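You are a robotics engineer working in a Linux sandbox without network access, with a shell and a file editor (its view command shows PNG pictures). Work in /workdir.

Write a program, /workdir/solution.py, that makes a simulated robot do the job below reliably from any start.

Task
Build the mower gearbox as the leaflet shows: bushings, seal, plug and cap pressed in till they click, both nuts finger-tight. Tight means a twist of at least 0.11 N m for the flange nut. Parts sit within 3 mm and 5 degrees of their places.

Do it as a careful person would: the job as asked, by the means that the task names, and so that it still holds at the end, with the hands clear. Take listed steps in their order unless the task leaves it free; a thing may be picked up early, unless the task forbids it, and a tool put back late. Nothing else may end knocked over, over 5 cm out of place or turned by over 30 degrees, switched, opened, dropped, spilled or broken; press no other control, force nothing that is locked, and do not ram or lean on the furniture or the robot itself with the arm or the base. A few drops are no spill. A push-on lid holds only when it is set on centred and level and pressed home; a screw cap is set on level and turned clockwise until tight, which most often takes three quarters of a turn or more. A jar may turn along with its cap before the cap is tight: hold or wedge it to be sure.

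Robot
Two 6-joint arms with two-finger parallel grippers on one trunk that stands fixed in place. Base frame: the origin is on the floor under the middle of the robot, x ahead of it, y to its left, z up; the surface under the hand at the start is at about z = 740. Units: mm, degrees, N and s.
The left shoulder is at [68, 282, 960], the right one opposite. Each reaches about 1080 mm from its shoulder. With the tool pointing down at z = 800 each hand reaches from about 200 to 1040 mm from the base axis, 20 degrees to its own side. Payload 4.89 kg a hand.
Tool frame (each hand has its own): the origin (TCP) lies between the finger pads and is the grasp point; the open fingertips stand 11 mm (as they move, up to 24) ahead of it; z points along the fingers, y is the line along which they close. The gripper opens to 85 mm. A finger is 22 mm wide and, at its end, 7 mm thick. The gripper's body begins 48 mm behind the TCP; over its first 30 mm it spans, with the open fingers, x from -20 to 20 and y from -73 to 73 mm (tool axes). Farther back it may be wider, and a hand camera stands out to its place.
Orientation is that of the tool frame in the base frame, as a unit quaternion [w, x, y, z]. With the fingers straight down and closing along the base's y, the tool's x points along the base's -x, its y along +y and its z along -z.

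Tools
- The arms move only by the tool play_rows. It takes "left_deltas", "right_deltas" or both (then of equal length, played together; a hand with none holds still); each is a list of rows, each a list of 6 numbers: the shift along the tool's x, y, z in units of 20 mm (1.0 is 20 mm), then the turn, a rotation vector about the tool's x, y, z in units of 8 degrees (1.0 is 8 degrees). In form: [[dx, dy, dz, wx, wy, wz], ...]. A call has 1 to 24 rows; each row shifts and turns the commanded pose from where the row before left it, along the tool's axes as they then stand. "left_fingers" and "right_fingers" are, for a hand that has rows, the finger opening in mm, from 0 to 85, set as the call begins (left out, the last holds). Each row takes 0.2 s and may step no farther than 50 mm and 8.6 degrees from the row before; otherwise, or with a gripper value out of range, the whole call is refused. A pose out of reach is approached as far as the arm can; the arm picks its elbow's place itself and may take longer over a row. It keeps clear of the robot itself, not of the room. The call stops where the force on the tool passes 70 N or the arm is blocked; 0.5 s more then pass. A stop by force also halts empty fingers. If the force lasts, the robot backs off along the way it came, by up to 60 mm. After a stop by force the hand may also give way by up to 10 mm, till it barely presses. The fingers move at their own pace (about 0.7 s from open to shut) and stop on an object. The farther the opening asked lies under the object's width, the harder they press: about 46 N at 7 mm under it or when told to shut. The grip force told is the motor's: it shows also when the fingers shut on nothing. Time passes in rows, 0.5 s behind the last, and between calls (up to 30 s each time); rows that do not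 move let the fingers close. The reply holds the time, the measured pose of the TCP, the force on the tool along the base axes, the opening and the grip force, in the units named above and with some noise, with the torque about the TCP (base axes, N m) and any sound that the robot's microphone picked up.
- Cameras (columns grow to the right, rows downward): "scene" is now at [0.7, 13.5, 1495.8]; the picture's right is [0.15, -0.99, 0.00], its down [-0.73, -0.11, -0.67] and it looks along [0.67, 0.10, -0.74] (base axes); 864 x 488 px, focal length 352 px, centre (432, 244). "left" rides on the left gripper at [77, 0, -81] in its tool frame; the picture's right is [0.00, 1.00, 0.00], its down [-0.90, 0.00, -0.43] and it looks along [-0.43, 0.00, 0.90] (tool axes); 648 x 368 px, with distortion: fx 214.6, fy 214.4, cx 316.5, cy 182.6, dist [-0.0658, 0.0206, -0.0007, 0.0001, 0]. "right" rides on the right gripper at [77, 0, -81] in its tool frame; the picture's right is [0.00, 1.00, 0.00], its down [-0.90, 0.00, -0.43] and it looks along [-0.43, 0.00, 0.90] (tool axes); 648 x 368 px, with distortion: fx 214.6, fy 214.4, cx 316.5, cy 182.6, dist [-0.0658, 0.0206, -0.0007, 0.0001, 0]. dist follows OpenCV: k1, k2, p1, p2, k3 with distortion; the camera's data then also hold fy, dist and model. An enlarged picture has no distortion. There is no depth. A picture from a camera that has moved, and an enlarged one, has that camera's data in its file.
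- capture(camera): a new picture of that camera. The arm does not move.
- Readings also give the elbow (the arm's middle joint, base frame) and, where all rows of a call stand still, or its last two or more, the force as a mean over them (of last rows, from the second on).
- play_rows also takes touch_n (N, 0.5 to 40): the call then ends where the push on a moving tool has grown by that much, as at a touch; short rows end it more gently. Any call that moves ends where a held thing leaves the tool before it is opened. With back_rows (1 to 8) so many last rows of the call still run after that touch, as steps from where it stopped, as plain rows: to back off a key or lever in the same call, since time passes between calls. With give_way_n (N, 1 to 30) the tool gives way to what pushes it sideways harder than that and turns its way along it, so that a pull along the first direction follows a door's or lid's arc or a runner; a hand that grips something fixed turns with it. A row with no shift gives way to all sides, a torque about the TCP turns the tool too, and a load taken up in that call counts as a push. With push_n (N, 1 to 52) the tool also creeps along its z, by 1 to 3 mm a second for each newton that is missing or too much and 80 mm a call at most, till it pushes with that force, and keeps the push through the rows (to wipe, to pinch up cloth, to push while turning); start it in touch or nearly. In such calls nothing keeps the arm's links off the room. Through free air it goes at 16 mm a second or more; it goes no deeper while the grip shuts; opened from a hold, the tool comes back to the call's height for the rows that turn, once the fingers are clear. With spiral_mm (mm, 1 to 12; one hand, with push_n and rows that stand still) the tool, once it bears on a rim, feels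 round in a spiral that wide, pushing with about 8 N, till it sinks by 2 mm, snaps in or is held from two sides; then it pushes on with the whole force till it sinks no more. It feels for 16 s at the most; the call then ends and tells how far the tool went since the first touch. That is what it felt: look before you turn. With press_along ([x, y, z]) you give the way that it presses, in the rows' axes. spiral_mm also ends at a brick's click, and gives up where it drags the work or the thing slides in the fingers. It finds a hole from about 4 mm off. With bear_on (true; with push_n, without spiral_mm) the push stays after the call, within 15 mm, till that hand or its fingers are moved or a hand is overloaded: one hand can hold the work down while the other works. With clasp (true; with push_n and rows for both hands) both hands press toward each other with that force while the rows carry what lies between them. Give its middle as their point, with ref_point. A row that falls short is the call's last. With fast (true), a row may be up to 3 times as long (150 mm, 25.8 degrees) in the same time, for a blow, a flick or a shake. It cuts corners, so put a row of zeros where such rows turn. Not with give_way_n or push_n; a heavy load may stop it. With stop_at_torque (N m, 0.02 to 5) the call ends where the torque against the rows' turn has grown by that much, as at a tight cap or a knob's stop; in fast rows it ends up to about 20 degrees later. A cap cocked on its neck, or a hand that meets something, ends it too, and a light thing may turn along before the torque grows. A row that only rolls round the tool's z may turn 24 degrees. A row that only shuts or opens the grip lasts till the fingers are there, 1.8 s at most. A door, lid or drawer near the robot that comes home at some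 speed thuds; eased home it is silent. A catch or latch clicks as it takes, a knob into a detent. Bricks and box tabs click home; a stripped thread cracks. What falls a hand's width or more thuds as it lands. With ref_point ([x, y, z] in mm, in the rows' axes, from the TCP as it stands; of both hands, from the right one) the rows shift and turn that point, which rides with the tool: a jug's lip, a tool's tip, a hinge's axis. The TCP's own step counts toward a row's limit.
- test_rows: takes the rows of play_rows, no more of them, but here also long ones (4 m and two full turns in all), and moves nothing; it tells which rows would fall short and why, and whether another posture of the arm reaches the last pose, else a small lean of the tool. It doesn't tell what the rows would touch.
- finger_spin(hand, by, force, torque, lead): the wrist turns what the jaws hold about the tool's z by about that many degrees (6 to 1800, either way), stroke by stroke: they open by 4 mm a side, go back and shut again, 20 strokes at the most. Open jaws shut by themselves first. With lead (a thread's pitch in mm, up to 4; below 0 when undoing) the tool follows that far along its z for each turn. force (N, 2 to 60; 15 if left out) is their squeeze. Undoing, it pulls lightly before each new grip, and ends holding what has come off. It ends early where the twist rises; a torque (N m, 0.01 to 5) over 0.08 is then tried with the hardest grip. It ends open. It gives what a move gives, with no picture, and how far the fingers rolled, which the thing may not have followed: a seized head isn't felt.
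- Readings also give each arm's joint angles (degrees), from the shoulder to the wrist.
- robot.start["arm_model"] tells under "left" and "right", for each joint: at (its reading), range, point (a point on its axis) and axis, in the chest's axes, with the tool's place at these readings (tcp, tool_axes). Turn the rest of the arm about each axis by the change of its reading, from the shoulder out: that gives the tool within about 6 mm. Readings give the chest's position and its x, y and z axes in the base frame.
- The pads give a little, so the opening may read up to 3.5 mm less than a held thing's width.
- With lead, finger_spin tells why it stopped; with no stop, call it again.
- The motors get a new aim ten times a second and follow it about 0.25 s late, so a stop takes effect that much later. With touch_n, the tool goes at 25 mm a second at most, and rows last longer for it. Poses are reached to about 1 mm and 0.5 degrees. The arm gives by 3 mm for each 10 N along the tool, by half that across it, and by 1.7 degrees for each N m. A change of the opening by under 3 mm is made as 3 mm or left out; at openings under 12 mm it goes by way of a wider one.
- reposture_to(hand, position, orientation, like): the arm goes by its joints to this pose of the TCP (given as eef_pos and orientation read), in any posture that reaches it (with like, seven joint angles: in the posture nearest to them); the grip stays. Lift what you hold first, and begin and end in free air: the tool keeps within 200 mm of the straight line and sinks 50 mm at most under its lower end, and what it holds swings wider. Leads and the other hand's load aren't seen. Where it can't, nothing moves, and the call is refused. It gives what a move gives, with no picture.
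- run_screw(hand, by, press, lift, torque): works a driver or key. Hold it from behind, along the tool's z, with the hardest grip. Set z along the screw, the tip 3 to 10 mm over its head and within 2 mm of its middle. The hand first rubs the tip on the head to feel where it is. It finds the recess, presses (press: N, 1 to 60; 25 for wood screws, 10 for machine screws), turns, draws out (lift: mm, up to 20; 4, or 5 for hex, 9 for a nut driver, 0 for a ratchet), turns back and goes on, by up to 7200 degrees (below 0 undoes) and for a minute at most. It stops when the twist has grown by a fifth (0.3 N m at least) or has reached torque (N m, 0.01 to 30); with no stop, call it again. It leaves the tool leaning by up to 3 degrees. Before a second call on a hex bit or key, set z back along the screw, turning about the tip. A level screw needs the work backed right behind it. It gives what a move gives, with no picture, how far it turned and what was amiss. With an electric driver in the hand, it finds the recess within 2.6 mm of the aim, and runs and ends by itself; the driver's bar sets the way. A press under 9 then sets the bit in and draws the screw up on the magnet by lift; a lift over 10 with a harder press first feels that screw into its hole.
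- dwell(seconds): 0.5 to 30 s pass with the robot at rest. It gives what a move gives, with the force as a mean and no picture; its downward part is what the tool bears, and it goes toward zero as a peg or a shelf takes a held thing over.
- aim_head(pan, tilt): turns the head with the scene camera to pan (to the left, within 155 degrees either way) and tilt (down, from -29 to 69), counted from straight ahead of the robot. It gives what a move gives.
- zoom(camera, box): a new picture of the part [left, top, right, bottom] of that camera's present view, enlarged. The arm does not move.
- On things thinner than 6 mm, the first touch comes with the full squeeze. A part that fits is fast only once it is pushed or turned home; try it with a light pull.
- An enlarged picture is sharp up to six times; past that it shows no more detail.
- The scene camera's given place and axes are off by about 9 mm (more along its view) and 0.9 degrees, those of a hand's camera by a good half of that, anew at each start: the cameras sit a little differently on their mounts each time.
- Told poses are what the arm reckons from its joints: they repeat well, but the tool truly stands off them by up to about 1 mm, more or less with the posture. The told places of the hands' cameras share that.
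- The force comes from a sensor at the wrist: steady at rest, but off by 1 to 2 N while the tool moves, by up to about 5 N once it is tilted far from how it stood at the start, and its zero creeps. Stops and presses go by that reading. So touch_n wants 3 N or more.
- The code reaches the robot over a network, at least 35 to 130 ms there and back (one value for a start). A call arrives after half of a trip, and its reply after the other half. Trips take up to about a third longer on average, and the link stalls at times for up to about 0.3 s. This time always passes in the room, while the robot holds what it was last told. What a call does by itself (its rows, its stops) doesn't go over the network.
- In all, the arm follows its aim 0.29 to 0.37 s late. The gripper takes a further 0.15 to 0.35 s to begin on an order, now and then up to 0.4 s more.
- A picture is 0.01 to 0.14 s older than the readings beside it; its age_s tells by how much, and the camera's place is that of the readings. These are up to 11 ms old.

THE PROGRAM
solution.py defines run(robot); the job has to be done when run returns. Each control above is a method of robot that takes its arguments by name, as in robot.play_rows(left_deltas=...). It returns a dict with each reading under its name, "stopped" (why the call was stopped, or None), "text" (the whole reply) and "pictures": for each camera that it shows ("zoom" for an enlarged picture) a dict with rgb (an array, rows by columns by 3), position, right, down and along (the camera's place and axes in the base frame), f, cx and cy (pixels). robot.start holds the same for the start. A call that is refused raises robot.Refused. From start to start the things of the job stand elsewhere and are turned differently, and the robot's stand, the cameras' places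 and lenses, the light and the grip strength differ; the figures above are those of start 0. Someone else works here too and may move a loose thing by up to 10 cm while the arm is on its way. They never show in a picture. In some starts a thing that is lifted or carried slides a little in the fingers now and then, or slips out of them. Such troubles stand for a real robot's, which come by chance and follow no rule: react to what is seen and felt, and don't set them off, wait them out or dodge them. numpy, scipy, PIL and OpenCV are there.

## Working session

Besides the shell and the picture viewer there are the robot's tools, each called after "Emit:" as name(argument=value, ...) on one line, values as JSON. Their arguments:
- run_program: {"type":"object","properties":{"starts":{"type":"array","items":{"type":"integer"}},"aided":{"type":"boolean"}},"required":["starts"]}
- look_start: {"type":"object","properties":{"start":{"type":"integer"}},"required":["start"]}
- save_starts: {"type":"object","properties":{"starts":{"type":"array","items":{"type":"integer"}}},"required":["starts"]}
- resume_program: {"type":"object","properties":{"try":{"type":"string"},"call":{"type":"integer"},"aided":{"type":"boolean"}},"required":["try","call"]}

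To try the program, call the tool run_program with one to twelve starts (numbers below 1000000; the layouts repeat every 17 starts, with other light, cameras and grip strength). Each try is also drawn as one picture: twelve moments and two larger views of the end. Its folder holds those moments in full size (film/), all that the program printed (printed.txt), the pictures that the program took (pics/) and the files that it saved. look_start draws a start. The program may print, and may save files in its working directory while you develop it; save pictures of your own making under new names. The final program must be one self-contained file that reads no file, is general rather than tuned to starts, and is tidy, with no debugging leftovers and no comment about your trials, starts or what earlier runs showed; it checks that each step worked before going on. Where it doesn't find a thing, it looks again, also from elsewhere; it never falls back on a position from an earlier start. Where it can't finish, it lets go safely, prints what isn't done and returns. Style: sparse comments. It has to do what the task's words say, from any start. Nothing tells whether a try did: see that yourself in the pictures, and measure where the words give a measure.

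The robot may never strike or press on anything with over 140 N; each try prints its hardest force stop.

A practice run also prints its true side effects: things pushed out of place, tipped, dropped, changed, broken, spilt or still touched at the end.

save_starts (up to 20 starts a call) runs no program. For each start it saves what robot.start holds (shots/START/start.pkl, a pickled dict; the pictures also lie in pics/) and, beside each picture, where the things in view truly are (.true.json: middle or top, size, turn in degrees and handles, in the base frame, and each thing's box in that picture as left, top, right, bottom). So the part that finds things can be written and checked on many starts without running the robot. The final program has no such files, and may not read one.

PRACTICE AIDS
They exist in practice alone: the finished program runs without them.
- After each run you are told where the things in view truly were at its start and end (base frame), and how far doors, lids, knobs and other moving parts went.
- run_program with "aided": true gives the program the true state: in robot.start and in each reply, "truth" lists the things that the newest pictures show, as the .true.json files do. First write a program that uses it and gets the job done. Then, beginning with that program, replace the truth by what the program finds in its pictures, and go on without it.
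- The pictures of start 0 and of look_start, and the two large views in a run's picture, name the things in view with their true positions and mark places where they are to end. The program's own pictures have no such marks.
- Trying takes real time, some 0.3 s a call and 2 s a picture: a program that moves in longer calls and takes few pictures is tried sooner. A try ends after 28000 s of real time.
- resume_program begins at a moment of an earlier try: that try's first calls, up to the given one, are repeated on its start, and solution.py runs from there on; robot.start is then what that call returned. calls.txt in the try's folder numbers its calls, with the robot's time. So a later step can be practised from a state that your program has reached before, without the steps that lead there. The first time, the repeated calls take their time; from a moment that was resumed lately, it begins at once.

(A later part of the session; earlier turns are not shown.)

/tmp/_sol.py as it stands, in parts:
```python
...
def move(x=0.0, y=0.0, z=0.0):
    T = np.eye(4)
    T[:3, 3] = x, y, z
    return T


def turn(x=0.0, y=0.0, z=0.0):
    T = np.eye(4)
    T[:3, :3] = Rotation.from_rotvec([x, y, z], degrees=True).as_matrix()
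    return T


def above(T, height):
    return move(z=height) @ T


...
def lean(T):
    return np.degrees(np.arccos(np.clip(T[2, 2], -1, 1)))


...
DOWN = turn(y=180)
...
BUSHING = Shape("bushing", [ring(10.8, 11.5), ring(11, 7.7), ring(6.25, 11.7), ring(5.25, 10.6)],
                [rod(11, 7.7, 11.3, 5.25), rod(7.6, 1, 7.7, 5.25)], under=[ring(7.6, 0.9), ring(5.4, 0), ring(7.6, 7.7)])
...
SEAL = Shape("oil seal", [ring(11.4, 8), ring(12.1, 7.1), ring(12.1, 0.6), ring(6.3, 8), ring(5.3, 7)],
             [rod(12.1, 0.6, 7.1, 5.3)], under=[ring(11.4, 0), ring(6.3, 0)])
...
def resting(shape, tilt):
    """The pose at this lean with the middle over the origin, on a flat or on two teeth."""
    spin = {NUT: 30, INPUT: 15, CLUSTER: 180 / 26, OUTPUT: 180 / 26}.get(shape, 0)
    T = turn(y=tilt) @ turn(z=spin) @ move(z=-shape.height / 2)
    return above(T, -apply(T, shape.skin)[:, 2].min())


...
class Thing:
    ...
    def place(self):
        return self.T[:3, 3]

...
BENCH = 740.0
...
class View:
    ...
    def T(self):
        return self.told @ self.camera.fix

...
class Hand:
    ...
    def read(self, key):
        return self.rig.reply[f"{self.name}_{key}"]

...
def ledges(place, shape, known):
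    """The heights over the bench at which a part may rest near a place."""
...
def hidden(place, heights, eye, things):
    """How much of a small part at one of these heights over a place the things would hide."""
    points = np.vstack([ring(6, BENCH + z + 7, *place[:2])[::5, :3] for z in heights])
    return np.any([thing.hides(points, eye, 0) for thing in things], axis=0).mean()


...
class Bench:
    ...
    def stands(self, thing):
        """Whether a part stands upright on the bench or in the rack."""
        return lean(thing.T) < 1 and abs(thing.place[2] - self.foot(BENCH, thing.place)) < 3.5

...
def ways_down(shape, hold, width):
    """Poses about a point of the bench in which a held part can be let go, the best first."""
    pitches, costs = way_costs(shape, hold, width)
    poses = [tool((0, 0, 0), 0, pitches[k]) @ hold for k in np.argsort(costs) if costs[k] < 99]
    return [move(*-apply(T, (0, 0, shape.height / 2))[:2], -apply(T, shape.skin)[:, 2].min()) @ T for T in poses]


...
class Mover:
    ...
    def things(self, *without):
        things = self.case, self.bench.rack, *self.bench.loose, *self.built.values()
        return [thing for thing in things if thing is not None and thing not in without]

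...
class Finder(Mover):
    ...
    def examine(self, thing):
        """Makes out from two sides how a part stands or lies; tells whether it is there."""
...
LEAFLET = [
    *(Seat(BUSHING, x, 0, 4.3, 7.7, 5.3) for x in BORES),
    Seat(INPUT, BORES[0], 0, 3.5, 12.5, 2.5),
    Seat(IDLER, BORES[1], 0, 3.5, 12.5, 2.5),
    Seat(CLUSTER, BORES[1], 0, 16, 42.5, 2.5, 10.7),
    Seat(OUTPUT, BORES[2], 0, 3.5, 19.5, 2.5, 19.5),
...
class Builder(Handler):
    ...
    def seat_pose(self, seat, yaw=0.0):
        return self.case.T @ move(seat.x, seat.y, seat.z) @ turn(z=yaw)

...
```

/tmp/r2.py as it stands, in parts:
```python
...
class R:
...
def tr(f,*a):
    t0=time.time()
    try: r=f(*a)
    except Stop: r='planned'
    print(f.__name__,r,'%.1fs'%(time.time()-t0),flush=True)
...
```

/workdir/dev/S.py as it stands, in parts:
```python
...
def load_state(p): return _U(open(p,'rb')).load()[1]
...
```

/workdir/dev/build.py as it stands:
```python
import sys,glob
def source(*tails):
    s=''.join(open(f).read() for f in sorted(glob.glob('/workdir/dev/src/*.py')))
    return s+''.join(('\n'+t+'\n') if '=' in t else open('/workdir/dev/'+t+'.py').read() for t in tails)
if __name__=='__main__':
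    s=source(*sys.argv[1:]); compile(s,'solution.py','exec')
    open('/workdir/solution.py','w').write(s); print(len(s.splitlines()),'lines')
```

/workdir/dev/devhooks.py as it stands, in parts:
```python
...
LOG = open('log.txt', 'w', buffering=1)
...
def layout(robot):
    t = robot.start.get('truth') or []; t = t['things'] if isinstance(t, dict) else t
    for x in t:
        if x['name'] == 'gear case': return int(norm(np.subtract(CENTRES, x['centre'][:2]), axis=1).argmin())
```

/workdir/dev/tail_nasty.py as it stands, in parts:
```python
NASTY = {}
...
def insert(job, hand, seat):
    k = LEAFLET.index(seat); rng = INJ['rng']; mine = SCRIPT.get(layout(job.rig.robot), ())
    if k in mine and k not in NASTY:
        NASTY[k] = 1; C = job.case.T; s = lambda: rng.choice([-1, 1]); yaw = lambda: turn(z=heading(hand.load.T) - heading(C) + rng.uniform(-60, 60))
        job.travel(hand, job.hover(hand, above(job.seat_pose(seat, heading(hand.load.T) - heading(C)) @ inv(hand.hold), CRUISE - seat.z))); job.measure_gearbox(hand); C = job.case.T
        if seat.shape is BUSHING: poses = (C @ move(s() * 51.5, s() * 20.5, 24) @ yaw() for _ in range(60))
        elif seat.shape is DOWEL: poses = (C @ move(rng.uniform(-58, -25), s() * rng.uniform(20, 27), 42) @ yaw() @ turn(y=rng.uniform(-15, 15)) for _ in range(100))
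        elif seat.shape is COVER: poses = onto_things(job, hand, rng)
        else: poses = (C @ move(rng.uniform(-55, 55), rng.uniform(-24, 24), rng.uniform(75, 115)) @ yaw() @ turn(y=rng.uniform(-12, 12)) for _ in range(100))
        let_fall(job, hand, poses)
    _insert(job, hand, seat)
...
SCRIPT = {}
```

```bash
cd /workdir; python3 - <<'E'
p='dev/tail_nasty.py'; s=open(p).read()
s=s.replace("""    if k in mine and k not in NASTY:
""","""    if (k in mine or k + 100 in mine) and k not in NASTY:
""")
s=s.replace("""        if seat.shape is BUSHING: poses""","""        if k + 100 in mine:
            r = seat.shape.radius
            poses = (C @ move(rng.uniform(-50, 50), s() * (38 + r + rng.uniform(3, 9 + n / 20)), rng.uniform(25, 50 + n / 10)) @ turn(z=rng.uniform(-180, 180)) @ turn(y=s() * rng.uniform(25, 42)) for n in range(400))
            poses = (P for P in poses if lean(P @ inv(hand.hold) @ DOWN) < 50)
        elif seat.shape is BUSHING: poses""")
s+='''
_fetch = Builder.fetch
def fetch(job, seat):
    if seat.shape is SEAL and 'flip' not in NASTY and 'flip' in SCRIPT.get(layout(job.rig.robot), ()):
        for t in job.bench.loose:
            if t.shape is SEAL and job.examine(t):
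                NASTY['flip'] = 1; t.T = t.T @ move(z=SEAL.height) @ DOWN; LOG.write('DROP flip\\n')
    _fetch(job, seat)
Builder.fetch = fetch
'''
open(p,'w').write(s)
E
cat > /tmp/r9.py <<'E'
exec(open('/tmp/r2.py').read().split("if __name__")[0])
d='/workdir/runs/026_start85'; o=load_state(f'{d}/state_13.pkl'); job=Builder(R(85))
job.case,job.built,job.done,job.bench=o.case,o.built,o.done,o.bench
for h,g in zip(job.hands,o.hands): h.camera=g.camera
job.travel=stop
t=next(x for x in job.bench.loose if x.shape is SEAL); seat=LEAFLET[13]
for where in ('boss','bench'):
    t.T=above(job.seat_pose(seat) if where=='boss' else move(636,-36,job.case.place[2]),BENCH-job.case.place[2]+SEAL.height)@DOWN; T=t.T.copy(); job.missed=[]
    for k in range(3):
        print(where,t.place,lean(t.T),job.bench.stands(t)); job.missed=[]; T=t.T.copy()
        tr(job.pinch,t)
        if not job.missed: break
        P=job.missed[-1]; hold=inv(P)@t.T; W=ways_down(SEAL,hold,24); print([round(lean(w)) for w in W[:6]], [round(lean(w@inv(hold)@DOWN)) for w in W[:6]])
        if lean(W[0])<45: break
        t.T=move(600,-50,BENCH)@resting(SEAL,90)
t.T=above(job.seat_pose(seat),BENCH-job.case.place[2]+SEAL.height)@DOWN
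print(ledges(t.middle,SEAL,job.things(t)), hidden(t.middle,[0],np.array([500,200,1000.]),job.things(t)))
E
python3 /tmp/r9.py; cat /tmp/r4.py | head -30; python3 /tmp/r4.py 2>&1 | tail -12
```

```text
boss [578.96 219.14 817.  ] 179.99938351985185 False
    pinch oil seal left -9.56 56.00 Grip(tip=np.float64(2.3699653735793618), width=np.float32(24.176598), every=0, phase=0, x=np.float64(0.17473908412409855), y=np.float64(0.010630531936612897), squeeze=3.4) 40.18 11.82
pinch planned 1.3s
[90, 93, 87, 96, 99, 84] [34, 31, 37, 28, 25, 40]
boss [596.  -50.  752.1] 89.99999999999999 False
    pinch oil seal right 4.99 32.00 Grip(tip=np.float64(3.9816631508520004), width=np.float32(24.2), every=0, phase=0, x=np.float64(-0.16742243826536196), y=np.float64(0.0), squeeze=3.4) 40.20 1.37
pinch planned 0.9s
[18, 15, 21, 24, 27, 30] [40, 43, 37, 34, 31, 28]
bench [636. -36. 748.] 180.0 False
    pinch oil seal right -9.34 40.00 Grip(tip=np.float64(2.248214532109955), width=np.float32(24.2), every=0, phase=0, x=np.float64(0.5639722297271419), y=np.float64(0.0), squeeze=3.4) 40.20 13.57
pinch planned 0.9s
[90, 93, 96, 99, 102, 105] [50, 47, 44, 41, 38, 35]
bench [596.  -50.  752.1] 89.99999999999999 False
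    pinch oil seal right 4.31 40.00 Grip(tip=np.float64(3.9816629946033117), width=np.float32(24.2), every=0, phase=0, x=np.float64(-0.16742232647754918), y=np.float64(0.0), squeeze=3.4) 40.20 1.67
pinch planned 1.1s
[18, 21, 15, 12, 24, 27] [32, 29, 35, 38, 26, 23]
[12, 24, 39, 57, 69] 1.0
exec(open('/tmp/r2.py').read().split("if __name__")[0])
for s in (77,81):
    d=f'/workdir/runs/024_start{s}'; job=load_state(sorted(glob.glob(d+'/state_?.pkl'))[-1])
    vs=[load_view(f) for f in sorted(glob.glob(d+'/v/*_wide.pkl'))]
    views=[v[0] for v in vs]; known=vs[0][2]
    t0=time.time(); out=job.bench.strays(views,[BUSHING if s==77 else INPUT],known); print(len(out),time.time()-t0)
    stray [470.  64.] 0.29 False 0.22 1.08 99.00 0.49
    stray [530.  84.] 0.29 False 0.19 0.97 99.00 0.49
    stray [610. 104.] 0.27 False 0.16 1.10 99.00 0.45
    stray [450.  36.] 0.52 True 0.22 0.30 99.00 0.62
    stray [466. -24.] 0.47 True 0.20 0.75 99.00 0.62
    stray [630.  48.] 0.40 True 0.19 1.10 99.00 0.57
    stray [534.  76.] 0.35 True 0.19 0.31 99.00 0.55
    stray [470.  32.] 0.35 True 0.22 0.29 99.00 0.55
    stray [510.  68.] 0.35 True 0.20 0.30 99.00 0.55
    stray [482.  -4.] 0.34 True 0.22 0.29 99.00 0.54
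    stray [506.  24.] 0.33 True 0.16 0.27 99.00 0.53
20 56.399545192718506
```

```bash
cd /workdir; python3 dev/build.py devhooks tail_run tail_inject tail_nasty "CHANCE=0.08; MOST=1; SCRIPT={4:(110,111,'flip'),5:(110,112,115),6:(100,111,113),7:(103,110,114),8:(104,111,112),9:(107,110,'flip'),10:(101,110,115),11:(106,111,113),12:(108,10,112),13:(105,110,114),14:(102,11,'flip'),15:(110,111,112,13)}" && python3 -c "
import ast;ast.parse(open('solution.py').read())" && tail -5 solution.py && cp -r dev/src dev/src_027; df -h /workdir | tail -1
```

```text
2401 lines
                NASTY['flip'] = 1; t.T = t.T @ move(z=SEAL.height) @ DOWN; LOG.write('DROP flip\n')
    _fetch(job, seat)
Builder.fetch = fetch

CHANCE=0.08; MOST=1; SCRIPT={4:(110,111,'flip'),5:(110,112,115),6:(100,111,113),7:(103,110,114),8:(104,111,112),9:(107,110,'flip'),10:(101,110,115),11:(106,111,113),12:(108,10,112),13:(105,110,114),14:(102,11,'flip'),15:(110,111,112,13)}
/dev/vda        252G   14G   69G  17% /
```

Emit:
run_program(starts=[89,90,91,92,93,94,95,96,97,98,99,100], aided=true)

```text
start 89: the program ran to its end; ended at 1676 s after 610 calls; force stops 0; side effects: none; picture: runs/027_start89/film.png
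truly, at the start (base frame, mm): gear case middle [688.0, -42.0, 775.0], turned -95.0 degrees; input shaft middle [783.0, 91.0, 786.0], turned 67.0 degrees; idler shaft middle [825.0, 215.0, 773.0], turned -90.0 degrees; cluster gear middle [545.0, 53.0, 756.0], turned 60.0 degrees; output gear middle [889.0, 314.0, 784.0], turned -116.0 degrees; dowel pin middle [877.0, 22.0, 750.0], turned -85.0 degrees; dowel pin middle [792.0, -42.0, 750.0], turned -143.0 degrees; gear cover middle [670.0, -353.0, 762.0], turned -102.0 degrees; drive pulley middle [793.0, 12.0, 747.0], turned -172.0 degrees; bronze bushing middle [648.0, 119.0, 746.0], turned 153.0 degrees; bronze bushing middle [618.0, 210.0, 746.0], turned 87.0 degrees; bronze bushing middle [542.0, -88.0, 746.0], turned -150.0 degrees; flange nut middle [766.0, -365.0, 746.0], turned -119.0 degrees; flange nut middle [465.0, -27.0, 746.0], turned -2.0 degrees; oil seal middle [776.0, -81.0, 744.0], turned 21.0 degrees; vent plug middle [633.0, -165.0, 749.0], turned -179.0 degrees
truly, at the end (base frame, mm): gear case middle [688.0, -42.0, 775.0], turned -95.0 degrees; input shaft middle [817.0, 13.0, 762.0], turned -154.0 degrees; idler shaft middle [825.0, 215.0, 773.0], turned -90.0 degrees; cluster gear middle [545.0, 53.0, 756.0], turned 60.0 degrees; output gear middle [889.0, 314.0, 784.0], turned -116.0 degrees; dowel pin middle [877.0, 22.0, 750.0], turned -85.0 degrees; dowel pin middle [792.0, -42.0, 750.0], turned -143.0 degrees; gear cover middle [670.0, -353.0, 762.0], turned -102.0 degrees; drive pulley middle [794.0, 12.0, 747.0], turned -172.0 degrees; bronze bushing middle [689.0, -35.0, 750.0], turned 73.0 degrees; bronze bushing middle [686.0, -73.0, 750.0], turned 8.0 degrees; bronze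 bushing middle [692.0, 2.0, 750.0], turned -80.0 degrees; flange nut middle [766.0, -365.0, 746.0], turned -119.0 degrees; flange nut middle [465.0, -27.0, 746.0], turned -2.0 degrees; oil seal middle [776.0, -81.0, 744.0], turned 21.0 degrees; vent plug middle [633.0, -165.0, 749.0], turned -179.0 degrees
Stopped 3 the input shaft was not found
troubles: ['injected slip', 'the input shaft was not found', 'the input shaft was not found', 'the input shaft was not found', 'the input shaft was not found', 'the input shaft was not found', 'the input shaft was not found', 'the input shaft was not found', 'the input shaft was not found', 'the input shaft was not found']

start 90: the program ran to its end; ended at 705 s after 386 calls; force stops 0; side effects: none; picture: runs/027_start90/film.png
truly, at the start (base frame, mm): gear case middle [695.0, 50.0, 775.0], turned -90.0 degrees; input shaft middle [657.0, 339.0, 786.0], turned -38.0 degrees; idler shaft middle [825.0, 265.0, 773.0], turned -90.0 degrees; cluster gear middle [616.0, -88.0, 756.0], turned -162.0 degrees; output gear middle [781.0, 129.0, 784.0], turned 178.0 degrees; dowel pin middle [817.0, 394.0, 750.0], turned 171.0 degrees; dowel pin middle [674.0, 168.0, 750.0], turned -67.0 degrees; gear cover middle [503.0, 14.0, 762.0], turned -79.0 degrees; drive pulley middle [573.0, 177.0, 747.0], turned 168.0 degrees; bronze bushing middle [876.0, 96.0, 746.0], turned 54.0 degrees; bronze bushing middle [780.0, 18.0, 746.0], turned -168.0 degrees; bronze bushing middle [544.0, 387.0, 746.0], turned -39.0 degrees; flange nut middle [615.0, 82.0, 746.0], turned 50.0 degrees; flange nut middle [790.0, -163.0, 746.0], turned 18.0 degrees; oil seal middle [760.0, -315.0, 744.0], turned 148.0 degrees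; vent plug middle [463.0, -219.0, 749.0], turned -122.0 degrees
truly, at the end (base frame, mm): gear case middle [696.0, 50.0, 775.0], turned -90.0 degrees; input shaft middle [697.0, 95.0, 789.0], turned -137.0 degrees; idler shaft middle [696.0, 57.0, 770.0], turned 180.0 degrees; cluster gear middle [696.0, 57.0, 772.0], turned -110.0 degrees; output gear middle [696.0, 19.0, 787.0], turned 98.0 degrees; dowel pin middle [669.0, 128.0, 764.0], turned 21.0 degrees; dowel pin middle [724.0, -28.0, 764.0], turned -82.0 degrees; gear cover middle [696.0, 50.0, 787.0], turned -90.0 degrees; drive pulley middle [573.0, 177.0, 747.0], turned 168.0 degrees; bronze bushing middle [696.0, 57.0, 750.0], turned -20.0 degrees; bronze bushing middle [697.0, 95.0, 750.0], turned 116.0 degrees; bronze bushing middle [696.0, 19.0, 750.0], turned -144.0 degrees; flange nut middle [668.0, -28.0, 810.0], turned 120.0 degrees; flange nut middle [725.0, 128.0, 810.0], turned 119.0 degrees; oil seal middle [760.0, -315.0, 744.0], turned 148.0 degrees; vent plug middle [451.0, -254.0, 749.0], turned 76.0 degrees
Stopped 12 a move ended early: ['left']
troubles: ['injected slip', 'injected slip', 'injected slip', "a move ended early: ['left']", "a move ended early: ['left']", "a move ended early: ['left']", "a move ended early: ['left']", "a move ended early: ['left']", "a move ended early: ['left']", "a move ended early: ['left']"]

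start 91: the program ran to its end; ended at 1206 s after 613 calls; force stops 0; side effects: none; picture: runs/027_start91/film.png
truly, at the start (base frame, mm): gear case middle [425.0, 143.0, 775.0], turned 116.0 degrees; input shaft middle [787.0, 340.0, 786.0], turned -35.0 degrees; idler shaft middle [725.0, 315.0, 773.0], turned -90.0 degrees; cluster gear middle [761.0, -154.0, 756.0], turned 12.0 degrees; output gear middle [595.0, 113.0, 784.0], turned -121.0 degrees; dowel pin middle [591.0, 485.0, 750.0], turned 9.0 degrees; dowel pin middle [582.0, 250.0, 750.0], turned -167.0 degrees; gear cover middle [479.0, -206.0, 762.0], turned 54.0 degrees; drive pulley middle [467.0, 341.0, 747.0], turned -43.0 degrees; bronze bushing middle [552.0, 484.0, 746.0], turned -125.0 degrees; bronze bushing middle [638.0, -35.0, 746.0], turned 142.0 degrees; bronze bushing middle [682.0, 121.0, 746.0], turned -14.0 degrees; flange nut middle [626.0, 19.0, 746.0], turned -15.0 degrees; flange nut middle [567.0, -1.0, 746.0], turned -144.0 degrees; oil seal middle [637.0, 137.0, 744.0], turned 88.0 degrees; vent plug middle [685.0, 162.0, 749.0], turned -4.0 degrees
truly, at the end (base frame, mm): gear case middle [425.0, 142.0, 775.0], turned 116.0 degrees; input shaft middle [445.0, 102.0, 789.0], turned -110.0 degrees; idler shaft middle [428.0, 136.0, 770.0], turned -154.0 degrees; cluster gear middle [428.0, 136.0, 772.0], turned 95.0 degrees; output gear middle [412.0, 170.0, 787.0], turned -166.0 degrees; dowel pin middle [484.0, 84.0, 764.0], turned -137.0 degrees; dowel pin middle [366.0, 201.0, 764.0], turned 128.0 degrees; gear cover middle [425.0, 142.0, 787.0], turned 115.0 degrees; drive pulley middle [445.0, 102.0, 817.0], turned -111.0 degrees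; bronze bushing middle [412.0, 170.0, 750.0], turned 145.0 degrees; bronze bushing middle [428.0, 136.0, 750.0], turned 106.0 degrees; bronze bushing middle [444.0, 102.0, 750.0], turned 17.0 degrees; flange nut middle [417.0, 225.0, 810.0], turned 25.0 degrees; flange nut middle [433.0, 60.0, 810.0], turned -35.0 degrees; oil seal middle [412.0, 170.0, 813.0], turned 41.0 degrees; vent plug middle [428.0, 136.0, 810.0], turned -53.0 degrees
The gearbox is built.
troubles: ['injected slip', 'injected slip', 'the bushing is not where it was', 'injected slip', 'a move ended early: stopped in row 9 (left hand): the held thi']

start 92: the program ran to its end; ended at 1066 s after 516 calls; force stops 0; side effects: none; picture: runs/027_start92/film.png
truly, at the start (base frame, mm): gear case middle [637.0, 73.0, 775.0], turned -95.0 degrees; input shaft middle [795.0, 498.0, 786.0], turned -50.0 degrees; idler shaft middle [775.0, 315.0, 773.0], turned -90.0 degrees; cluster gear middle [501.0, 56.0, 756.0], turned 168.0 degrees; output gear middle [530.0, 241.0, 784.0], turned 3.0 degrees; dowel pin middle [739.0, 75.0, 750.0], turned -166.0 degrees; dowel pin middle [604.0, 303.0, 750.0], turned 33.0 degrees; gear cover middle [806.0, -241.0, 762.0], turned -174.0 degrees; drive pulley middle [618.0, 453.0, 747.0], turned 128.0 degrees; bronze bushing middle [754.0, 179.0, 746.0], turned -12.0 degrees; bronze bushing middle [764.0, 38.0, 746.0], turned 135.0 degrees; bronze bushing middle [548.0, 152.0, 746.0], turned -175.0 degrees; flange nut middle [621.0, -99.0, 746.0], turned -122.0 degrees; flange nut middle [660.0, -285.0, 746.0], turned -83.0 degrees; oil seal middle [574.0, -71.0, 744.0], turned -106.0 degrees; vent plug middle [843.0, 145.0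, 749.0], turned 37.0 degrees
truly, at the end (base frame, mm): gear case middle [637.0, 73.0, 775.0], turned -95.0 degrees; input shaft middle [642.0, 117.0, 789.0], turned 99.0 degrees; idler shaft middle [638.0, 80.0, 770.0], turned 174.0 degrees; cluster gear middle [638.0, 80.0, 772.0], turned 78.0 degrees; output gear middle [635.0, 42.0, 787.0], turned -79.0 degrees; dowel pin middle [658.0, -8.0, 764.0], turned 114.0 degrees; dowel pin middle [617.0, 153.0, 764.0], turned -63.0 degrees; gear cover middle [638.0, 73.0, 787.0], turned -95.0 degrees; drive pulley middle [641.0, 117.0, 816.0], turned 159.0 degrees; bronze bushing middle [634.0, 42.0, 750.0], turned -62.0 degrees; bronze bushing middle [638.0, 80.0, 750.0], turned 163.0 degrees; bronze bushing middle [642.0, 117.0, 750.0], turned 104.0 degrees; flange nut middle [602.0, -2.0, 810.0], turned 175.0 degrees; flange nut middle [673.0, 148.0, 810.0], turned -6.0 degrees; oil seal middle [635.0, 42.0, 813.0], turned -50.0 degrees; vent plug middle [638.0, 80.0, 810.0], turned -44.0 degrees
The gearbox is built.
troubles: ['the bushing is not where it was', 'injected slip', 'injected slip', 'injected slip', 'injected slip']

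start 93: the program ran to its end; ended at 931 s after 560 calls; force stops 1, the hardest at 70 N; side effects: gb spindle on the floor; picture: runs/027_start93/film.png
truly, at the start (base frame, mm): gear case middle [865.0, 212.0, 775.0], turned -3.0 degrees; input shaft middle [990.0, 301.0, 786.0], turned 70.0 degrees; idler shaft middle [925.0, 365.0, 773.0], turned -90.0 degrees; cluster gear middle [784.0, 112.0, 756.0], turned -63.0 degrees; output gear middle [671.0, 326.0, 784.0], turned -137.0 degrees; dowel pin middle [828.0, 275.0, 750.0], turned -83.0 degrees; dowel pin middle [775.0, 341.0, 750.0], turned -102.0 degrees; gear cover middle [917.0, -4.0, 762.0], turned -96.0 degrees; drive pulley middle [758.0, 447.0, 747.0], turned -140.0 degrees; bronze bushing middle [807.0, 30.0, 746.0], turned -25.0 degrees; bronze bushing middle [586.0, 437.0, 746.0], turned -74.0 degrees; flange nut middle [662.0, 256.0, 746.0], turned -133.0 degrees; flange nut middle [674.0, -106.0, 746.0], turned 90.0 degrees; oil seal middle [628.0, 22.0, 744.0], turned 7.0 degrees; vent plug middle [857.0, 140.0, 749.0], turned -32.0 degrees; push cap middle [738.0, 317.0, 746.0], turned 21.0 degrees
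truly, at the end (base frame, mm): gear case middle [635.0, 172.0, 775.0], turned -3.0 degrees; input shaft middle [590.0, 174.0, 789.0], turned 42.0 degrees; idler shaft middle [702.0, 563.0, 5.0], turned -47.0 degrees; cluster gear middle [784.0, 112.0, 756.0], turned -63.0 degrees; output gear middle [671.0, 326.0, 784.0], turned -137.0 degrees; dowel pin middle [828.0, 275.0, 750.0], turned -83.0 degrees; dowel pin middle [775.0, 341.0, 750.0], turned -102.0 degrees; gear cover middle [917.0, -4.0, 762.0], turned -96.0 degrees; drive pulley middle [758.0, 447.0, 747.0], turned -140.0 degrees; bronze bushing middle [590.0, 174.0, 750.0], turned -14.0 degrees; bronze bushing middle [628.0, 172.0, 750.0], turned -92.0 degrees; bronze bushing middle [666.0, 170.0, 750.0], turned 24.0 degrees; flange nut middle [662.0, 256.0, 746.0], turned -133.0 degrees; flange nut middle [674.0, -106.0, 746.0], turned 90.0 degrees; oil seal middle [628.0, 22.0, 744.0], turned 7.0 degrees; vent plug middle [857.0, 140.0, 749.0], turned -32.0 degrees
Stopped 4 the idler shaft was not found
troubles: ['injected slip', 'the idler shaft was not found', 'the idler shaft was not found', 'the idler shaft was not found', 'the idler shaft was not found', 'the idler shaft was not found', 'the idler shaft was not found', 'the idler shaft was not found', 'a move ended early: stopped in row 14 (right hand): the force ', 'the idler shaft was not found']

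start 94: the program ran to its end; ended at 1777 s after 866 calls; force stops 0; side effects: none; picture: runs/027_start94/film.png
truly, at the start (base frame, mm): gear case middle [700.0, -37.0, 775.0], turned 116.0 degrees; input shaft middle [733.0, 362.0, 786.0], turned 27.0 degrees; idler shaft middle [725.0, 215.0, 773.0], turned -90.0 degrees; cluster gear middle [492.0, -186.0, 756.0], turned -159.0 degrees; output gear middle [429.0, 90.0, 784.0], turned 149.0 degrees; dowel pin middle [790.0, 284.0, 750.0], turned -52.0 degrees; dowel pin middle [520.0, 155.0, 750.0], turned 166.0 degrees; gear cover middle [693.0, -240.0, 762.0], turned 30.0 degrees; drive pulley middle [589.0, 124.0, 747.0], turned 17.0 degrees; bronze bushing middle [533.0, -12.0, 746.0], turned -155.0 degrees; bronze bushing middle [444.0, -48.0, 746.0], turned 89.0 degrees; bronze bushing middle [436.0, 359.0, 746.0], turned 152.0 degrees; flange nut middle [551.0, 61.0, 746.0], turned 50.0 degrees; flange nut middle [579.0, 21.0, 746.0], turned -32.0 degrees; oil seal middle [458.0, -275.0, 744.0], turned 148.0 degrees; vent plug middle [733.0, -377.0, 749.0], turned 169.0 degrees
truly, at the end (base frame, mm): gear case middle [702.0, -36.0, 775.0], turned 116.0 degrees; input shaft middle [722.0, -76.0, 789.0], turned -34.0 degrees; idler shaft middle [705.0, -42.0, 770.0], turned -151.0 degrees; cluster gear middle [705.0, -42.0, 772.0], turned 130.0 degrees; output gear middle [688.0, -8.0, 787.0], turned -15.0 degrees; dowel pin middle [762.0, -93.0, 764.0], turned -116.0 degrees; dowel pin middle [642.0, 22.0, 764.0], turned -90.0 degrees; gear cover middle [702.0, -36.0, 787.0], turned 116.0 degrees; drive pulley middle [721.0, -76.0, 817.0], turned -34.0 degrees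; bronze bushing middle [722.0, -76.0, 750.0], turned 170.0 degrees; bronze bushing middle [705.0, -42.0, 750.0], turned 131.0 degrees; bronze bushing middle [688.0, -8.0, 750.0], turned 63.0 degrees; flange nut middle [711.0, -118.0, 810.0], turned -33.0 degrees; flange nut middle [692.0, 47.0, 810.0], turned -34.0 degrees; oil seal middle [688.0, -8.0, 813.0], turned 129.0 degrees; vent plug middle [705.0, -42.0, 810.0], turned 105.0 degrees
The gearbox is built.
troubles: ['a move ended early: stopped in row 8 (left hand): the held thi', 'the bushing is not where it was', 'the bushing is not where it was', 'the bushing is not where it was', 'the bushing is not where it was', 'a move ended early: stopped in row 5 (left hand): the held thi', 'the output gear is not seen in the fingers', 'the output gear is not seen in the fingers', 'injected slip', 'injected slip']

start 95: the program ran to its end; ended at 1418 s after 710 calls; force stops 0; side effects: none; picture: runs/027_start95/film.png
truly, at the start (base frame, mm): gear case middle [914.0, 2.0, 775.0], turned -111.0 degrees; input shaft middle [1060.0, 240.0, 786.0], turned -44.0 degrees; idler shaft middle [925.0, 215.0, 773.0], turned -90.0 degrees; cluster gear middle [625.0, -152.0, 756.0], turned -123.0 degrees; output gear middle [749.0, 175.0, 784.0], turned -32.0 degrees; dowel pin middle [659.0, 215.0, 750.0], turned -67.0 degrees; gear cover middle [619.0, -342.0, 762.0], turned 174.0 degrees; drive pulley middle [962.0, 374.0, 747.0], turned -163.0 degrees; bronze bushing middle [699.0, -50.0, 746.0], turned 139.0 degrees; bronze bushing middle [783.0, 93.0, 746.0], turned 3.0 degrees; bronze bushing middle [743.0, 326.0, 746.0], turned 144.0 degrees; flange nut middle [731.0, -196.0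, 746.0], turned 81.0 degrees; flange nut middle [939.0, -148.0, 746.0], turned -36.0 degrees; oil seal middle [765.0, 11.0, 744.0], turned 110.0 degrees; vent plug middle [805.0, -307.0, 749.0], turned -53.0 degrees; push cap middle [820.0, 138.0, 746.0], turned 110.0 degrees
truly, at the end (base frame, mm): gear case middle [624.0, 40.0, 775.0], turned -111.0 degrees; input shaft middle [640.0, 82.0, 789.0], turned 11.0 degrees; idler shaft middle [626.0, 47.0, 770.0], turned 159.0 degrees; cluster gear middle [627.0, 47.0, 772.0], turned -70.0 degrees; output gear middle [613.0, 11.0, 787.0], turned -130.0 degrees; dowel pin middle [622.0, -43.0, 764.0], turned 179.0 degrees; gear cover middle [624.0, 40.0, 787.0], turned -111.0 degrees; drive pulley middle [639.0, 83.0, 817.0], turned -109.0 degrees; bronze bushing middle [640.0, 82.0, 750.0], turned -160.0 degrees; bronze bushing middle [626.0, 47.0, 750.0], turned 39.0 degrees; bronze bushing middle [613.0, 11.0, 750.0], turned -132.0 degrees; flange nut middle [570.0, -23.0, 810.0], turned -82.0 degrees; flange nut middle [678.0, 103.0, 810.0], turned 37.0 degrees; oil seal middle [613.0, 11.0, 813.0], turned 144.0 degrees; vent plug middle [626.0, 47.0, 810.0], turned -62.0 degrees; push cap middle [639.0, 83.0, 831.0], turned 178.0 degrees
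The gearbox is built.
troubles: ['injected slip', 'the bushing is not where it was', 'injected slip', 'the cluster gear is not where it was', 'injected slip', 'a move ended early: stopped in row 11 (right hand): the held t', 'a move ended early: stopped in row 6 (right hand): the held th', 'injected slip']

start 96: the program ran to its end; ended at 1184 s after 575 calls; force stops 0; side effects: none; picture: runs/027_start96/film.png
truly, at the start (base frame, mm): gear case middle [527.0, 94.0, 775.0], turned -69.0 degrees; input shaft middle [817.0, 90.0, 786.0], turned 171.0 degrees; idler shaft middle [775.0, 265.0, 773.0], turned -90.0 degrees; cluster gear middle [470.0, -230.0, 756.0], turned -22.0 degrees; output gear middle [685.0, 51.0, 784.0], turned -129.0 degrees; dowel pin middle [775.0, 105.0, 750.0], turned -24.0 degrees; dowel pin middle [535.0, 249.0, 750.0], turned 115.0 degrees; gear cover middle [698.0, -168.0, 762.0], turned -5.0 degrees; drive pulley middle [517.0, 311.0, 747.0], turned 115.0 degrees; bronze bushing middle [648.0, 182.0, 746.0], turned 1.0 degrees; bronze bushing middle [579.0, 432.0, 746.0], turned 151.0 degrees; bronze bushing middle [624.0, 233.0, 746.0], turned -157.0 degrees; flange nut middle [479.0, -157.0, 746.0], turned 51.0 degrees; flange nut middle [595.0, -260.0, 746.0], turned -152.0 degrees; oil seal middle [824.0, -4.0, 744.0], turned 15.0 degrees; vent plug middle [825.0, -120.0, 749.0], turned -145.0 degrees
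truly, at the end (base frame, mm): gear case middle [528.0, 94.0, 775.0], turned -70.0 degrees; input shaft middle [512.0, 136.0, 789.0], turned 110.0 degrees; idler shaft middle [525.0, 100.0, 770.0], turned -160.0 degrees; output gear middle [539.0, 65.0, 787.0], turned -19.0 degrees; dowel pin middle [475.0, 157.0, 764.0], turned -80.0 degrees; dowel pin middle [581.0, 30.0, 764.0], turned 90.0 degrees; gear cover middle [528.0, 94.0, 787.0], turned -70.0 degrees; drive pulley middle [513.0, 136.0, 817.0], turned 170.0 degrees; bronze bushing middle [512.0, 136.0, 750.0], turned -54.0 degrees; bronze bushing middle [538.0, 65.0, 750.0], turned 66.0 degrees; bronze bushing middle [525.0, 100.0, 750.0], turned 132.0 degrees; flange nut middle [527.0, 176.0, 810.0], turned 140.0 degrees; flange nut middle [529.0, 11.0, 810.0], turned 140.0 degrees; oil seal middle [539.0, 65.0, 813.0], turned -75.0 degrees; vent plug middle [526.0, 100.0, 810.0], turned -50.0 degrees; push cap middle [513.0, 136.0, 831.0], turned 3.0 degrees
The gearbox is built.
troubles: ['the cluster gear is not where it was', 'injected slip', 'injected slip', 'injected slip', 'injected slip']

start 97: the program ran to its end; ended at 972 s after 504 calls; force stops 0; side effects: none; picture: runs/027_start97/film.png
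truly, at the start (base frame, mm): gear case middle [694.0, 74.0, 775.0], turned 82.0 degrees; input shaft middle [683.0, 342.0, 786.0], turned -167.0 degrees; idler shaft middle [925.0, 265.0, 773.0], turned -90.0 degrees; cluster gear middle [820.0, 62.0, 756.0], turned 44.0 degrees; output gear middle [962.0, 114.0, 784.0], turned 130.0 degrees; dowel pin middle [713.0, 219.0, 750.0], turned -162.0 degrees; dowel pin middle [980.0, 393.0, 750.0], turned 166.0 degrees; gear cover middle [922.0, -216.0, 762.0], turned 134.0 degrees; drive pulley middle [830.0, 423.0, 747.0], turned -13.0 degrees; bronze bushing middle [998.0, 228.0, 746.0], turned 62.0 degrees; bronze bushing middle [602.0, 48.0, 746.0], turned -163.0 degrees; bronze bushing middle [912.0, 42.0, 746.0], turned 143.0 degrees; flange nut middle [759.0, -153.0, 746.0], turned 38.0 degrees; flange nut middle [857.0, -14.0, 746.0], turned -97.0 degrees; oil seal middle [582.0, -225.0, 744.0], turned 46.0 degrees; vent plug middle [700.0, -371.0, 749.0], turned -48.0 degrees
truly, at the end (base frame, mm): gear case middle [695.0, 74.0, 775.0], turned 81.0 degrees; input shaft middle [688.0, 30.0, 789.0], turned 97.0 degrees; idler shaft middle [694.0, 67.0, 770.0], turned 171.0 degrees; cluster gear middle [694.0, 67.0, 772.0], turned -51.0 degrees; output gear middle [700.0, 105.0, 787.0], turned 45.0 degrees; dowel pin middle [680.0, 155.0, 764.0], turned 114.0 degrees; dowel pin middle [711.0, -8.0, 764.0], turned 76.0 degrees; gear cover middle [695.0, 74.0, 787.0], turned 81.0 degrees; drive pulley middle [687.0, 30.0, 817.0], turned 37.0 degrees; bronze bushing middle [700.0, 104.0, 750.0], turned 104.0 degrees; bronze bushing middle [688.0, 29.0, 750.0], turned 128.0 degrees; bronze bushing middle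 [694.0, 67.0, 750.0], turned 63.0 degrees; flange nut middle [735.0, 147.0, 810.0], turned 109.0 degrees; flange nut middle [655.0, 1.0, 810.0], turned 51.0 degrees; oil seal middle [700.0, 105.0, 813.0], turned 126.0 degrees; vent plug middle [694.0, 67.0, 810.0], turned 112.0 degrees
The gearbox is built.
troubles: ['injected slip', 'injected slip', 'injected slip']

start 98: the program ran to its end; ended at 865 s after 461 calls; force stops 0; side effects: none; picture: runs/027_start98/film.png
truly, at the start (base frame, mm): gear case middle [534.0, 37.0, 775.0], turned -162.0 degrees; input shaft middle [522.0, 311.0, 786.0], turned 57.0 degrees; idler shaft middle [775.0, 365.0, 773.0], turned -90.0 degrees; cluster gear middle [656.0, 225.0, 756.0], turned 139.0 degrees; output gear middle [683.0, 332.0, 784.0], turned 7.0 degrees; dowel pin middle [587.0, 521.0, 750.0], turned -10.0 degrees; dowel pin middle [796.0, 78.0, 750.0], turned 24.0 degrees; gear cover middle [777.0, -48.0, 762.0], turned -80.0 degrees; drive pulley middle [807.0, 232.0, 747.0], turned -159.0 degrees; bronze bushing middle [555.0, 427.0, 746.0], turned 130.0 degrees; bronze bushing middle [690.0, 130.0, 746.0], turned 56.0 degrees; bronze bushing middle [659.0, 509.0, 746.0], turned -177.0 degrees; flange nut middle [751.0, 126.0, 746.0], turned -68.0 degrees; flange nut middle [614.0, -73.0, 746.0], turned 95.0 degrees; oil seal middle [572.0, -119.0, 744.0], turned -29.0 degrees; vent plug middle [676.0, 21.0, 749.0], turned -35.0 degrees
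truly, at the end (base frame, mm): gear case middle [534.0, 37.0, 775.0], turned -162.0 degrees; input shaft middle [576.0, 51.0, 789.0], turned 78.0 degrees; idler shaft middle [540.0, 39.0, 770.0], turned -72.0 degrees; cluster gear middle [540.0, 39.0, 772.0], turned 157.0 degrees; output gear middle [504.0, 26.0, 787.0], turned 24.0 degrees; dowel pin middle [599.0, 87.0, 764.0], turned -21.0 degrees; dowel pin middle [469.0, -15.0, 764.0], turned 117.0 degrees; gear cover middle [534.0, 36.0, 787.0], turned -162.0 degrees; drive pulley middle [576.0, 50.0, 816.0], turned -162.0 degrees; bronze bushing middle [540.0, 39.0, 750.0], turned 132.0 degrees; bronze bushing middle [576.0, 51.0, 750.0], turned 89.0 degrees; bronze bushing middle [504.0, 27.0, 750.0], turned -174.0 degrees; flange nut middle [616.0, 35.0, 810.0], turned -71.0 degrees; flange nut middle [451.0, 38.0, 810.0], turned -132.0 degrees; oil seal middle [504.0, 26.0, 813.0], turned -27.0 degrees; vent plug middle [540.0, 38.0, 810.0], turned 13.0 degrees
The gearbox is built.
troubles: ['injected slip', 'injected slip', 'injected slip']

start 99: the program ran to its end; ended at 1095 s after 578 calls; force stops 0; side effects: none; picture: runs/027_start99/film.png
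truly, at the start (base frame, mm): gear case middle [825.0, 48.0, 775.0], turned -107.0 degrees; input shaft middle [644.0, 161.0, 786.0], turned -38.0 degrees; idler shaft middle [875.0, 265.0, 773.0], turned -90.0 degrees; cluster gear middle [755.0, -346.0, 756.0], turned 8.0 degrees; output gear middle [595.0, 85.0, 784.0], turned -79.0 degrees; dowel pin middle [749.0, 237.0, 750.0], turned 146.0 degrees; dowel pin middle [715.0, 268.0, 750.0], turned -56.0 degrees; gear cover middle [825.0, -202.0, 762.0], turned -69.0 degrees; drive pulley middle [771.0, 314.0, 747.0], turned 105.0 degrees; bronze bushing middle [555.0, 240.0, 746.0], turned -82.0 degrees; bronze bushing middle [639.0, 217.0, 746.0], turned 89.0 degrees; bronze bushing middle [652.0, 275.0, 746.0], turned 99.0 degrees; flange nut middle [675.0, -212.0, 746.0], turned 113.0 degrees; flange nut middle [631.0, -32.0, 746.0], turned -79.0 degrees; oil seal middle [937.0, -230.0, 744.0], turned 149.0 degrees; vent plug middle [937.0, -114.0, 749.0], turned -120.0 degrees
truly, at the end (base frame, mm): gear case middle [732.0, -7.0, 775.0], turned -107.0 degrees; input shaft middle [745.0, 36.0, 789.0], turned -138.0 degrees; idler shaft middle [734.0, -1.0, 770.0], turned 162.0 degrees; cluster gear middle [734.0, -1.0, 772.0], turned 87.0 degrees; output gear middle [723.0, -37.0, 787.0], turned -170.0 degrees; dowel pin middle [736.0, -90.0, 764.0], turned 39.0 degrees; dowel pin middle [728.0, 76.0, 765.0], turned -163.0 degrees; gear cover middle [732.0, -7.0, 787.0], turned -107.0 degrees; drive pulley middle [745.0, 36.0, 817.0], turned 162.0 degrees; bronze bushing middle [723.0, -37.0, 750.0], turned 107.0 degrees; bronze bushing middle [745.0, 36.0, 750.0], turned 27.0 degrees; bronze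 bushing middle [734.0, -1.0, 750.0], turned -8.0 degrees; flange nut middle [682.0, -74.0, 810.0], turned -17.0 degrees; flange nut middle [782.0, 59.0, 810.0], turned -18.0 degrees; oil seal middle [723.0, -37.0, 813.0], turned 125.0 degrees; vent plug middle [734.0, 0.0, 810.0], turned -61.0 degrees
The gearbox is built.
troubles: ['injected slip', 'injected slip', 'injected slip', 'the oil seal is upside down']

start 100: the program ran to its end; ended at 1770 s after 850 calls; force stops 0; side effects: none; picture: runs/027_start100/film.png
truly, at the start (base frame, mm): gear case middle [584.0, -87.0, 775.0], turned -173.0 degrees; input shaft middle [913.0, 207.0, 786.0], turned 17.0 degrees; idler shaft middle [825.0, 165.0, 773.0], turned -90.0 degrees; cluster gear middle [831.0, -206.0, 756.0], turned 5.0 degrees; output gear middle [722.0, 108.0, 784.0], turned 143.0 degrees; dowel pin middle [811.0, -50.0, 750.0], turned -61.0 degrees; dowel pin middle [865.0, -18.0, 750.0], turned 131.0 degrees; gear cover middle [807.0, -365.0, 762.0], turned 98.0 degrees; drive pulley middle [562.0, 94.0, 747.0], turned 85.0 degrees; bronze bushing middle [879.0, 58.0, 746.0], turned 77.0 degrees; bronze bushing middle [746.0, -98.0, 746.0], turned 83.0 degrees; bronze bushing middle [680.0, 213.0, 746.0], turned -81.0 degrees; flange nut middle [711.0, -11.0, 746.0], turned -146.0 degrees; flange nut middle [858.0, -114.0, 746.0], turned 9.0 degrees; oil seal middle [649.0, -336.0, 744.0], turned -66.0 degrees; vent plug middle [708.0, -367.0, 749.0], turned -2.0 degrees
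truly, at the end (base frame, mm): gear case middle [585.0, -88.0, 775.0], turned -173.0 degrees; input shaft middle [629.0, -82.0, 789.0], turned 21.0 degrees; idler shaft middle [592.0, -87.0, 770.0], turned -68.0 degrees; cluster gear middle [592.0, -87.0, 772.0], turned 28.0 degrees; output gear middle [554.0, -92.0, 787.0], turned 164.0 degrees; dowel pin middle [511.0, -126.0, 764.0], turned -24.0 degrees; dowel pin middle [659.0, -51.0, 764.0], turned 21.0 degrees; gear cover middle [585.0, -88.0, 787.0], turned -173.0 degrees; drive pulley middle [629.0, -83.0, 817.0], turned 81.0 degrees; bronze bushing middle [554.0, -92.0, 750.0], turned -10.0 degrees; bronze bushing middle [629.0, -83.0, 750.0], turned 76.0 degrees; bronze bushing middle [592.0, -87.0, 750.0], turned -70.0 degrees; flange nut middle [504.0, -70.0, 810.0], turned 99.0 degrees; flange nut middle [665.0, -106.0, 810.0], turned 37.0 degrees; oil seal middle [554.0, -92.0, 813.0], turned -69.0 degrees; vent plug middle [592.0, -88.0, 810.0], turned -80.0 degrees
The gearbox is built.
troubles: ['a move ended early: stopped in row 4 (left hand): the held thi', 'injected slip', 'a move ended early: stopped in row 4 (left hand): the held thi', 'the dowel pin cannot be stood up', 'the dowel pin is not where it was', 'injected slip', 'a move ended early: stopped in row 14 (right hand): the held t', 'injected slip', 'injected slip', 'injected slip']
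```

```bash
cd /workdir; echo == 90; awk '/=== state 12 /{f=1} f' runs/027_start90/log.txt | grep -v stray | sed -e 's/np.float[0-9]*(\([-0-9]*\.[0-9]\)[0-9e-]*)/\1/g' | cut -c1-230 | head -75
```

```text
== 90
=== state 12 at call 331
      mem 334 cpu 114.78
      plan vent plug left 0.02 300.00 -36 25 [ 462.   -217.85  739.67]
#332 t=589.0 r=2326  right=17 [399.0, -519.0, 1010.6] F[-0.2, 1.0, -0.1] w30.0 
#333 t=593.7 r=2345  left=20 left_fingers=25.0 [499.5, -281.2, 926.4] F[0.1, -1.1, -0.7] w25.1 
      inspect vent plug 0.87 [ 0.95 -0.78  0.86] 0.00
      view 102 inspect
#335 t=597.2 r=2355  left=13 left_fingers=25.0 [458.4, -210.0, 792.8] F[2.4, 2.6, -0.1] w25.1 
      second 0.72 [-0.21 -0.21  0.39] True
      view 103 second
#337 t=599.5 r=2362  touch_n=10 left=7 [458.5, -210.0, 772.6] F[2.2, 2.5, 0.0] w25.1 
      lower 0.71 [-0.71  0.46 -0.36 -0.06  0.04  0.38]
#338 t=601.2 r=2367  left=2 left_fingers=6.0 [458.5, -210.0, 772.7] F[2.2, 2.3, 0.1] w16.0 
      gripped 16.00 42.00 [2.2, 2.3, 0.1] [-0.77  0.46 -0.44 -0.06  0.04  0.38]
      learn vent plug 0.57 [-0.38 -0.21  0.28  0.02 -0.05 -0.34]
      view 104 learn
#340 t=605.7 r=2384  left=17 [667.5, 97.2, 889.4] F[2.2, 2.5, 0.2] w16.0 
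      case 0.63 [ 0.04 -0.06 -0.21 -0.    0.    0.19] [696.26  50.04 764.29]
      view 105 case
#342 t=612.1 r=2406  left=24 [626.2, 85.2, 893.8] F[-2.5, 1.1, 1.6] w16.0 
#343 t=613.9 r=2412  left=5 [626.4, 85.5, 819.3] F[-2.4, 1.0, 1.9] w16.0 
#344 t=615.4 r=2418  left=2 left_fingers=30.0 [626.5, 85.5, 819.2] F[-2.5, 1.2, 1.6] w30.4 
#345 t=616.7 r=2421  left=3 [626.5, 85.1, 889.5] F[-2.3, 0.9, 1.2] w30.4 
#346 t=618.4 r=2426  left=2 left_fingers=6.0 [626.5, 85.1, 889.4] F[-2.6, 1.1, 1.4] w6.8 
DROP nasty vent plug at [637.77  86.94 866.93] in case [-34.59 -54.75  48.77]
      TROUBLE injected slip 
      dropped vent plug [641.35  84.13 859.28]
#347 t=622.1 r=2438  left=15 [680.4, 15.4, 1000.7] F[0.6, -0.6, -0.9] w6.8 
#349 t=624.0 r=2446  left=5 [680.0, 154.7, 1000.4] F[0.6, -1.3, -0.5] w6.8 
      view 106 wide
      view 107 wide
#351 t=656.8 r=2607  left=10 [643.6, 122.3, 906.7] F[0.1, -0.8, -0.7] w6.8 
#353 t=660.7 r=2622  left=15 [639.3, 109.8, 907.3] F[0.5, -0.5, -0.9] w6.8 
      examine vent plug 0.77 1.10 0.11 180.00 [646.72 114.16 749.82] 740.92
      view 108 examine
      view 109 examine
EXAM vent plug True lean=180 [646.72 114.16 749.32] true=[([646.0, 114.0, 749.0], 180)]
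      stock [('vent plug', [647.0, 114.0, 758.0])] of 1
TRUTH [('vent plug', [646.0, 114.0, 749.0], 180)]
      pinch vent plug left -13.56 24.00 Grip(tip=8.8, width=15.9, every=0, phase=0, x=0.3, y=-0.0, squeeze=10) 31.99 14.47
#355 t=669.4 r=2656  left=12 left_fingers=32.0 [633.4, 112.1, 792.5] F[-1.4, 1.5, 1.1] w31.9 
      second 0.69 [ 0.76 -0.69 -0.36] True
      view 110 second
#357 t=671.7 r=2664  touch_n=10 left=7 [633.2, 112.2, 768.2] F[-1.4, 1.3, 1.3] w31.9 
      lower -0.32 [ 0.22 -0.17  0.25 -0.15  0.04  0.06]
#358 t=673.4 r=2672  left=2 left_fingers=6.0 [633.2, 112.3, 768.2] F[-1.2, 1.3, 1.2] w15.6 
      gripped 15.60 42.70 [-1.2, 1.3, 1.2] [ 0.21 -0.07  0.25  0.16  0.06 -0.13]
      learn vent plug 0.53 [ 0.39  0.09 -0.24 -0.23  0.04  1.86]
      view 111 learn
      put down vent plug [ 421.15 -307.97  750.16] 96.00 60.06
#360 t=680.6 r=2711  left=24 [475.6, -187.4, 910.5] F[-3.0, 0.5, 1.8] w15.6 
#361 t=682.3 r=2720  left=17 [438.0, -259.0, 916.9] F[-3.3, 3.5, 2.6] w15.6 left hand out of reach, approached as far as the arm can: row 5 (row 5: the arm would meet the other arm; short by 4.0 mm and 2.0 degrees)
      TROUBLE a move ended early: ['left'] 
      load vent plug 0.41 [ 0.51 -0.01 -0.34 -0.01  0.    1.07] 0.03 [ 0.38 -0.05 -0.1  -0.03  2.03  0.59]
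      view 112 load
TRUTH [('vent plug', [452.0, -253.0, 899.0], 106)]
      put down vent plug [ 421.15 -319.97  750.16] 96.00 60.06
#363 t=683.6 r=2727  left=13 [438.2, -258.8, 917.0] F[-3.2, 3.5, 2.6] w15.6 left hand out of reach, approached as far as the arm can: row 1 (row 1: the arm would meet the other arm; short by 17.0 mm and 6.0 degrees)
      TROUBLE a move ended early: ['left'] 
      load vent plug 0.41 [ 0.56 -0.   -0.4  -0.    0.    0.59] 0.03 [ 0.29 -0.06 -0.03 -0.01  2.07  0.55]
      view 113 load
TRUTH [('vent plug', [452.0, -253.0, 899.0], 106)]
      put down vent plug [ 421.15 -319.97  750.16] 96.00 60.06
#365 t=684.9 r=2734  left=13 [438.2, -258.8, 916.9] F[-3.0, 3.5, 2.7] w15.6 left hand out of reach, approached as far as the arm can: row 1 (row 1: the arm would meet the other arm; short by 17.0 mm and 6.0 degrees)
      TROUBLE a move ended early: ['left'] 
      load vent plug 0.42 [ 0.59  0.01 -0.46 -0.    0.    0.76] 0.03 [ 0.43 -0.07 -0.18 -0.02  1.87  0.63]
      view 114 load
TRUTH [('vent plug', [452.0, -253.0, 899.0], 106)]
      put down vent plug [ 421.15 -307.97  750.16] 96.00 60.06
#367 t=686.1 r=2741  left=13 [438.2, -258.8, 917.0] F[-3.0, 3.5, 2.7] w15.6 left hand out of reach, approached as far as the arm can: row 1 (row 1: the arm would meet the other arm; short by 14.0 mm and 6.0 degrees)
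      TROUBLE a move ended early: ['left'] 
      load vent plug 0.40 [ 0.48 -0.03 -0.34 -0.01  0.    0.92] 0.05 [ 0.41 -0.07 -0.15  0.    2.22  0.12]
      view 115 load
TRUTH [('vent plug', [452.0, -253.0, 899.0], 106)]
      put down vent plug [ 422.32 -312.4   750.16] 96.00 60.06
```

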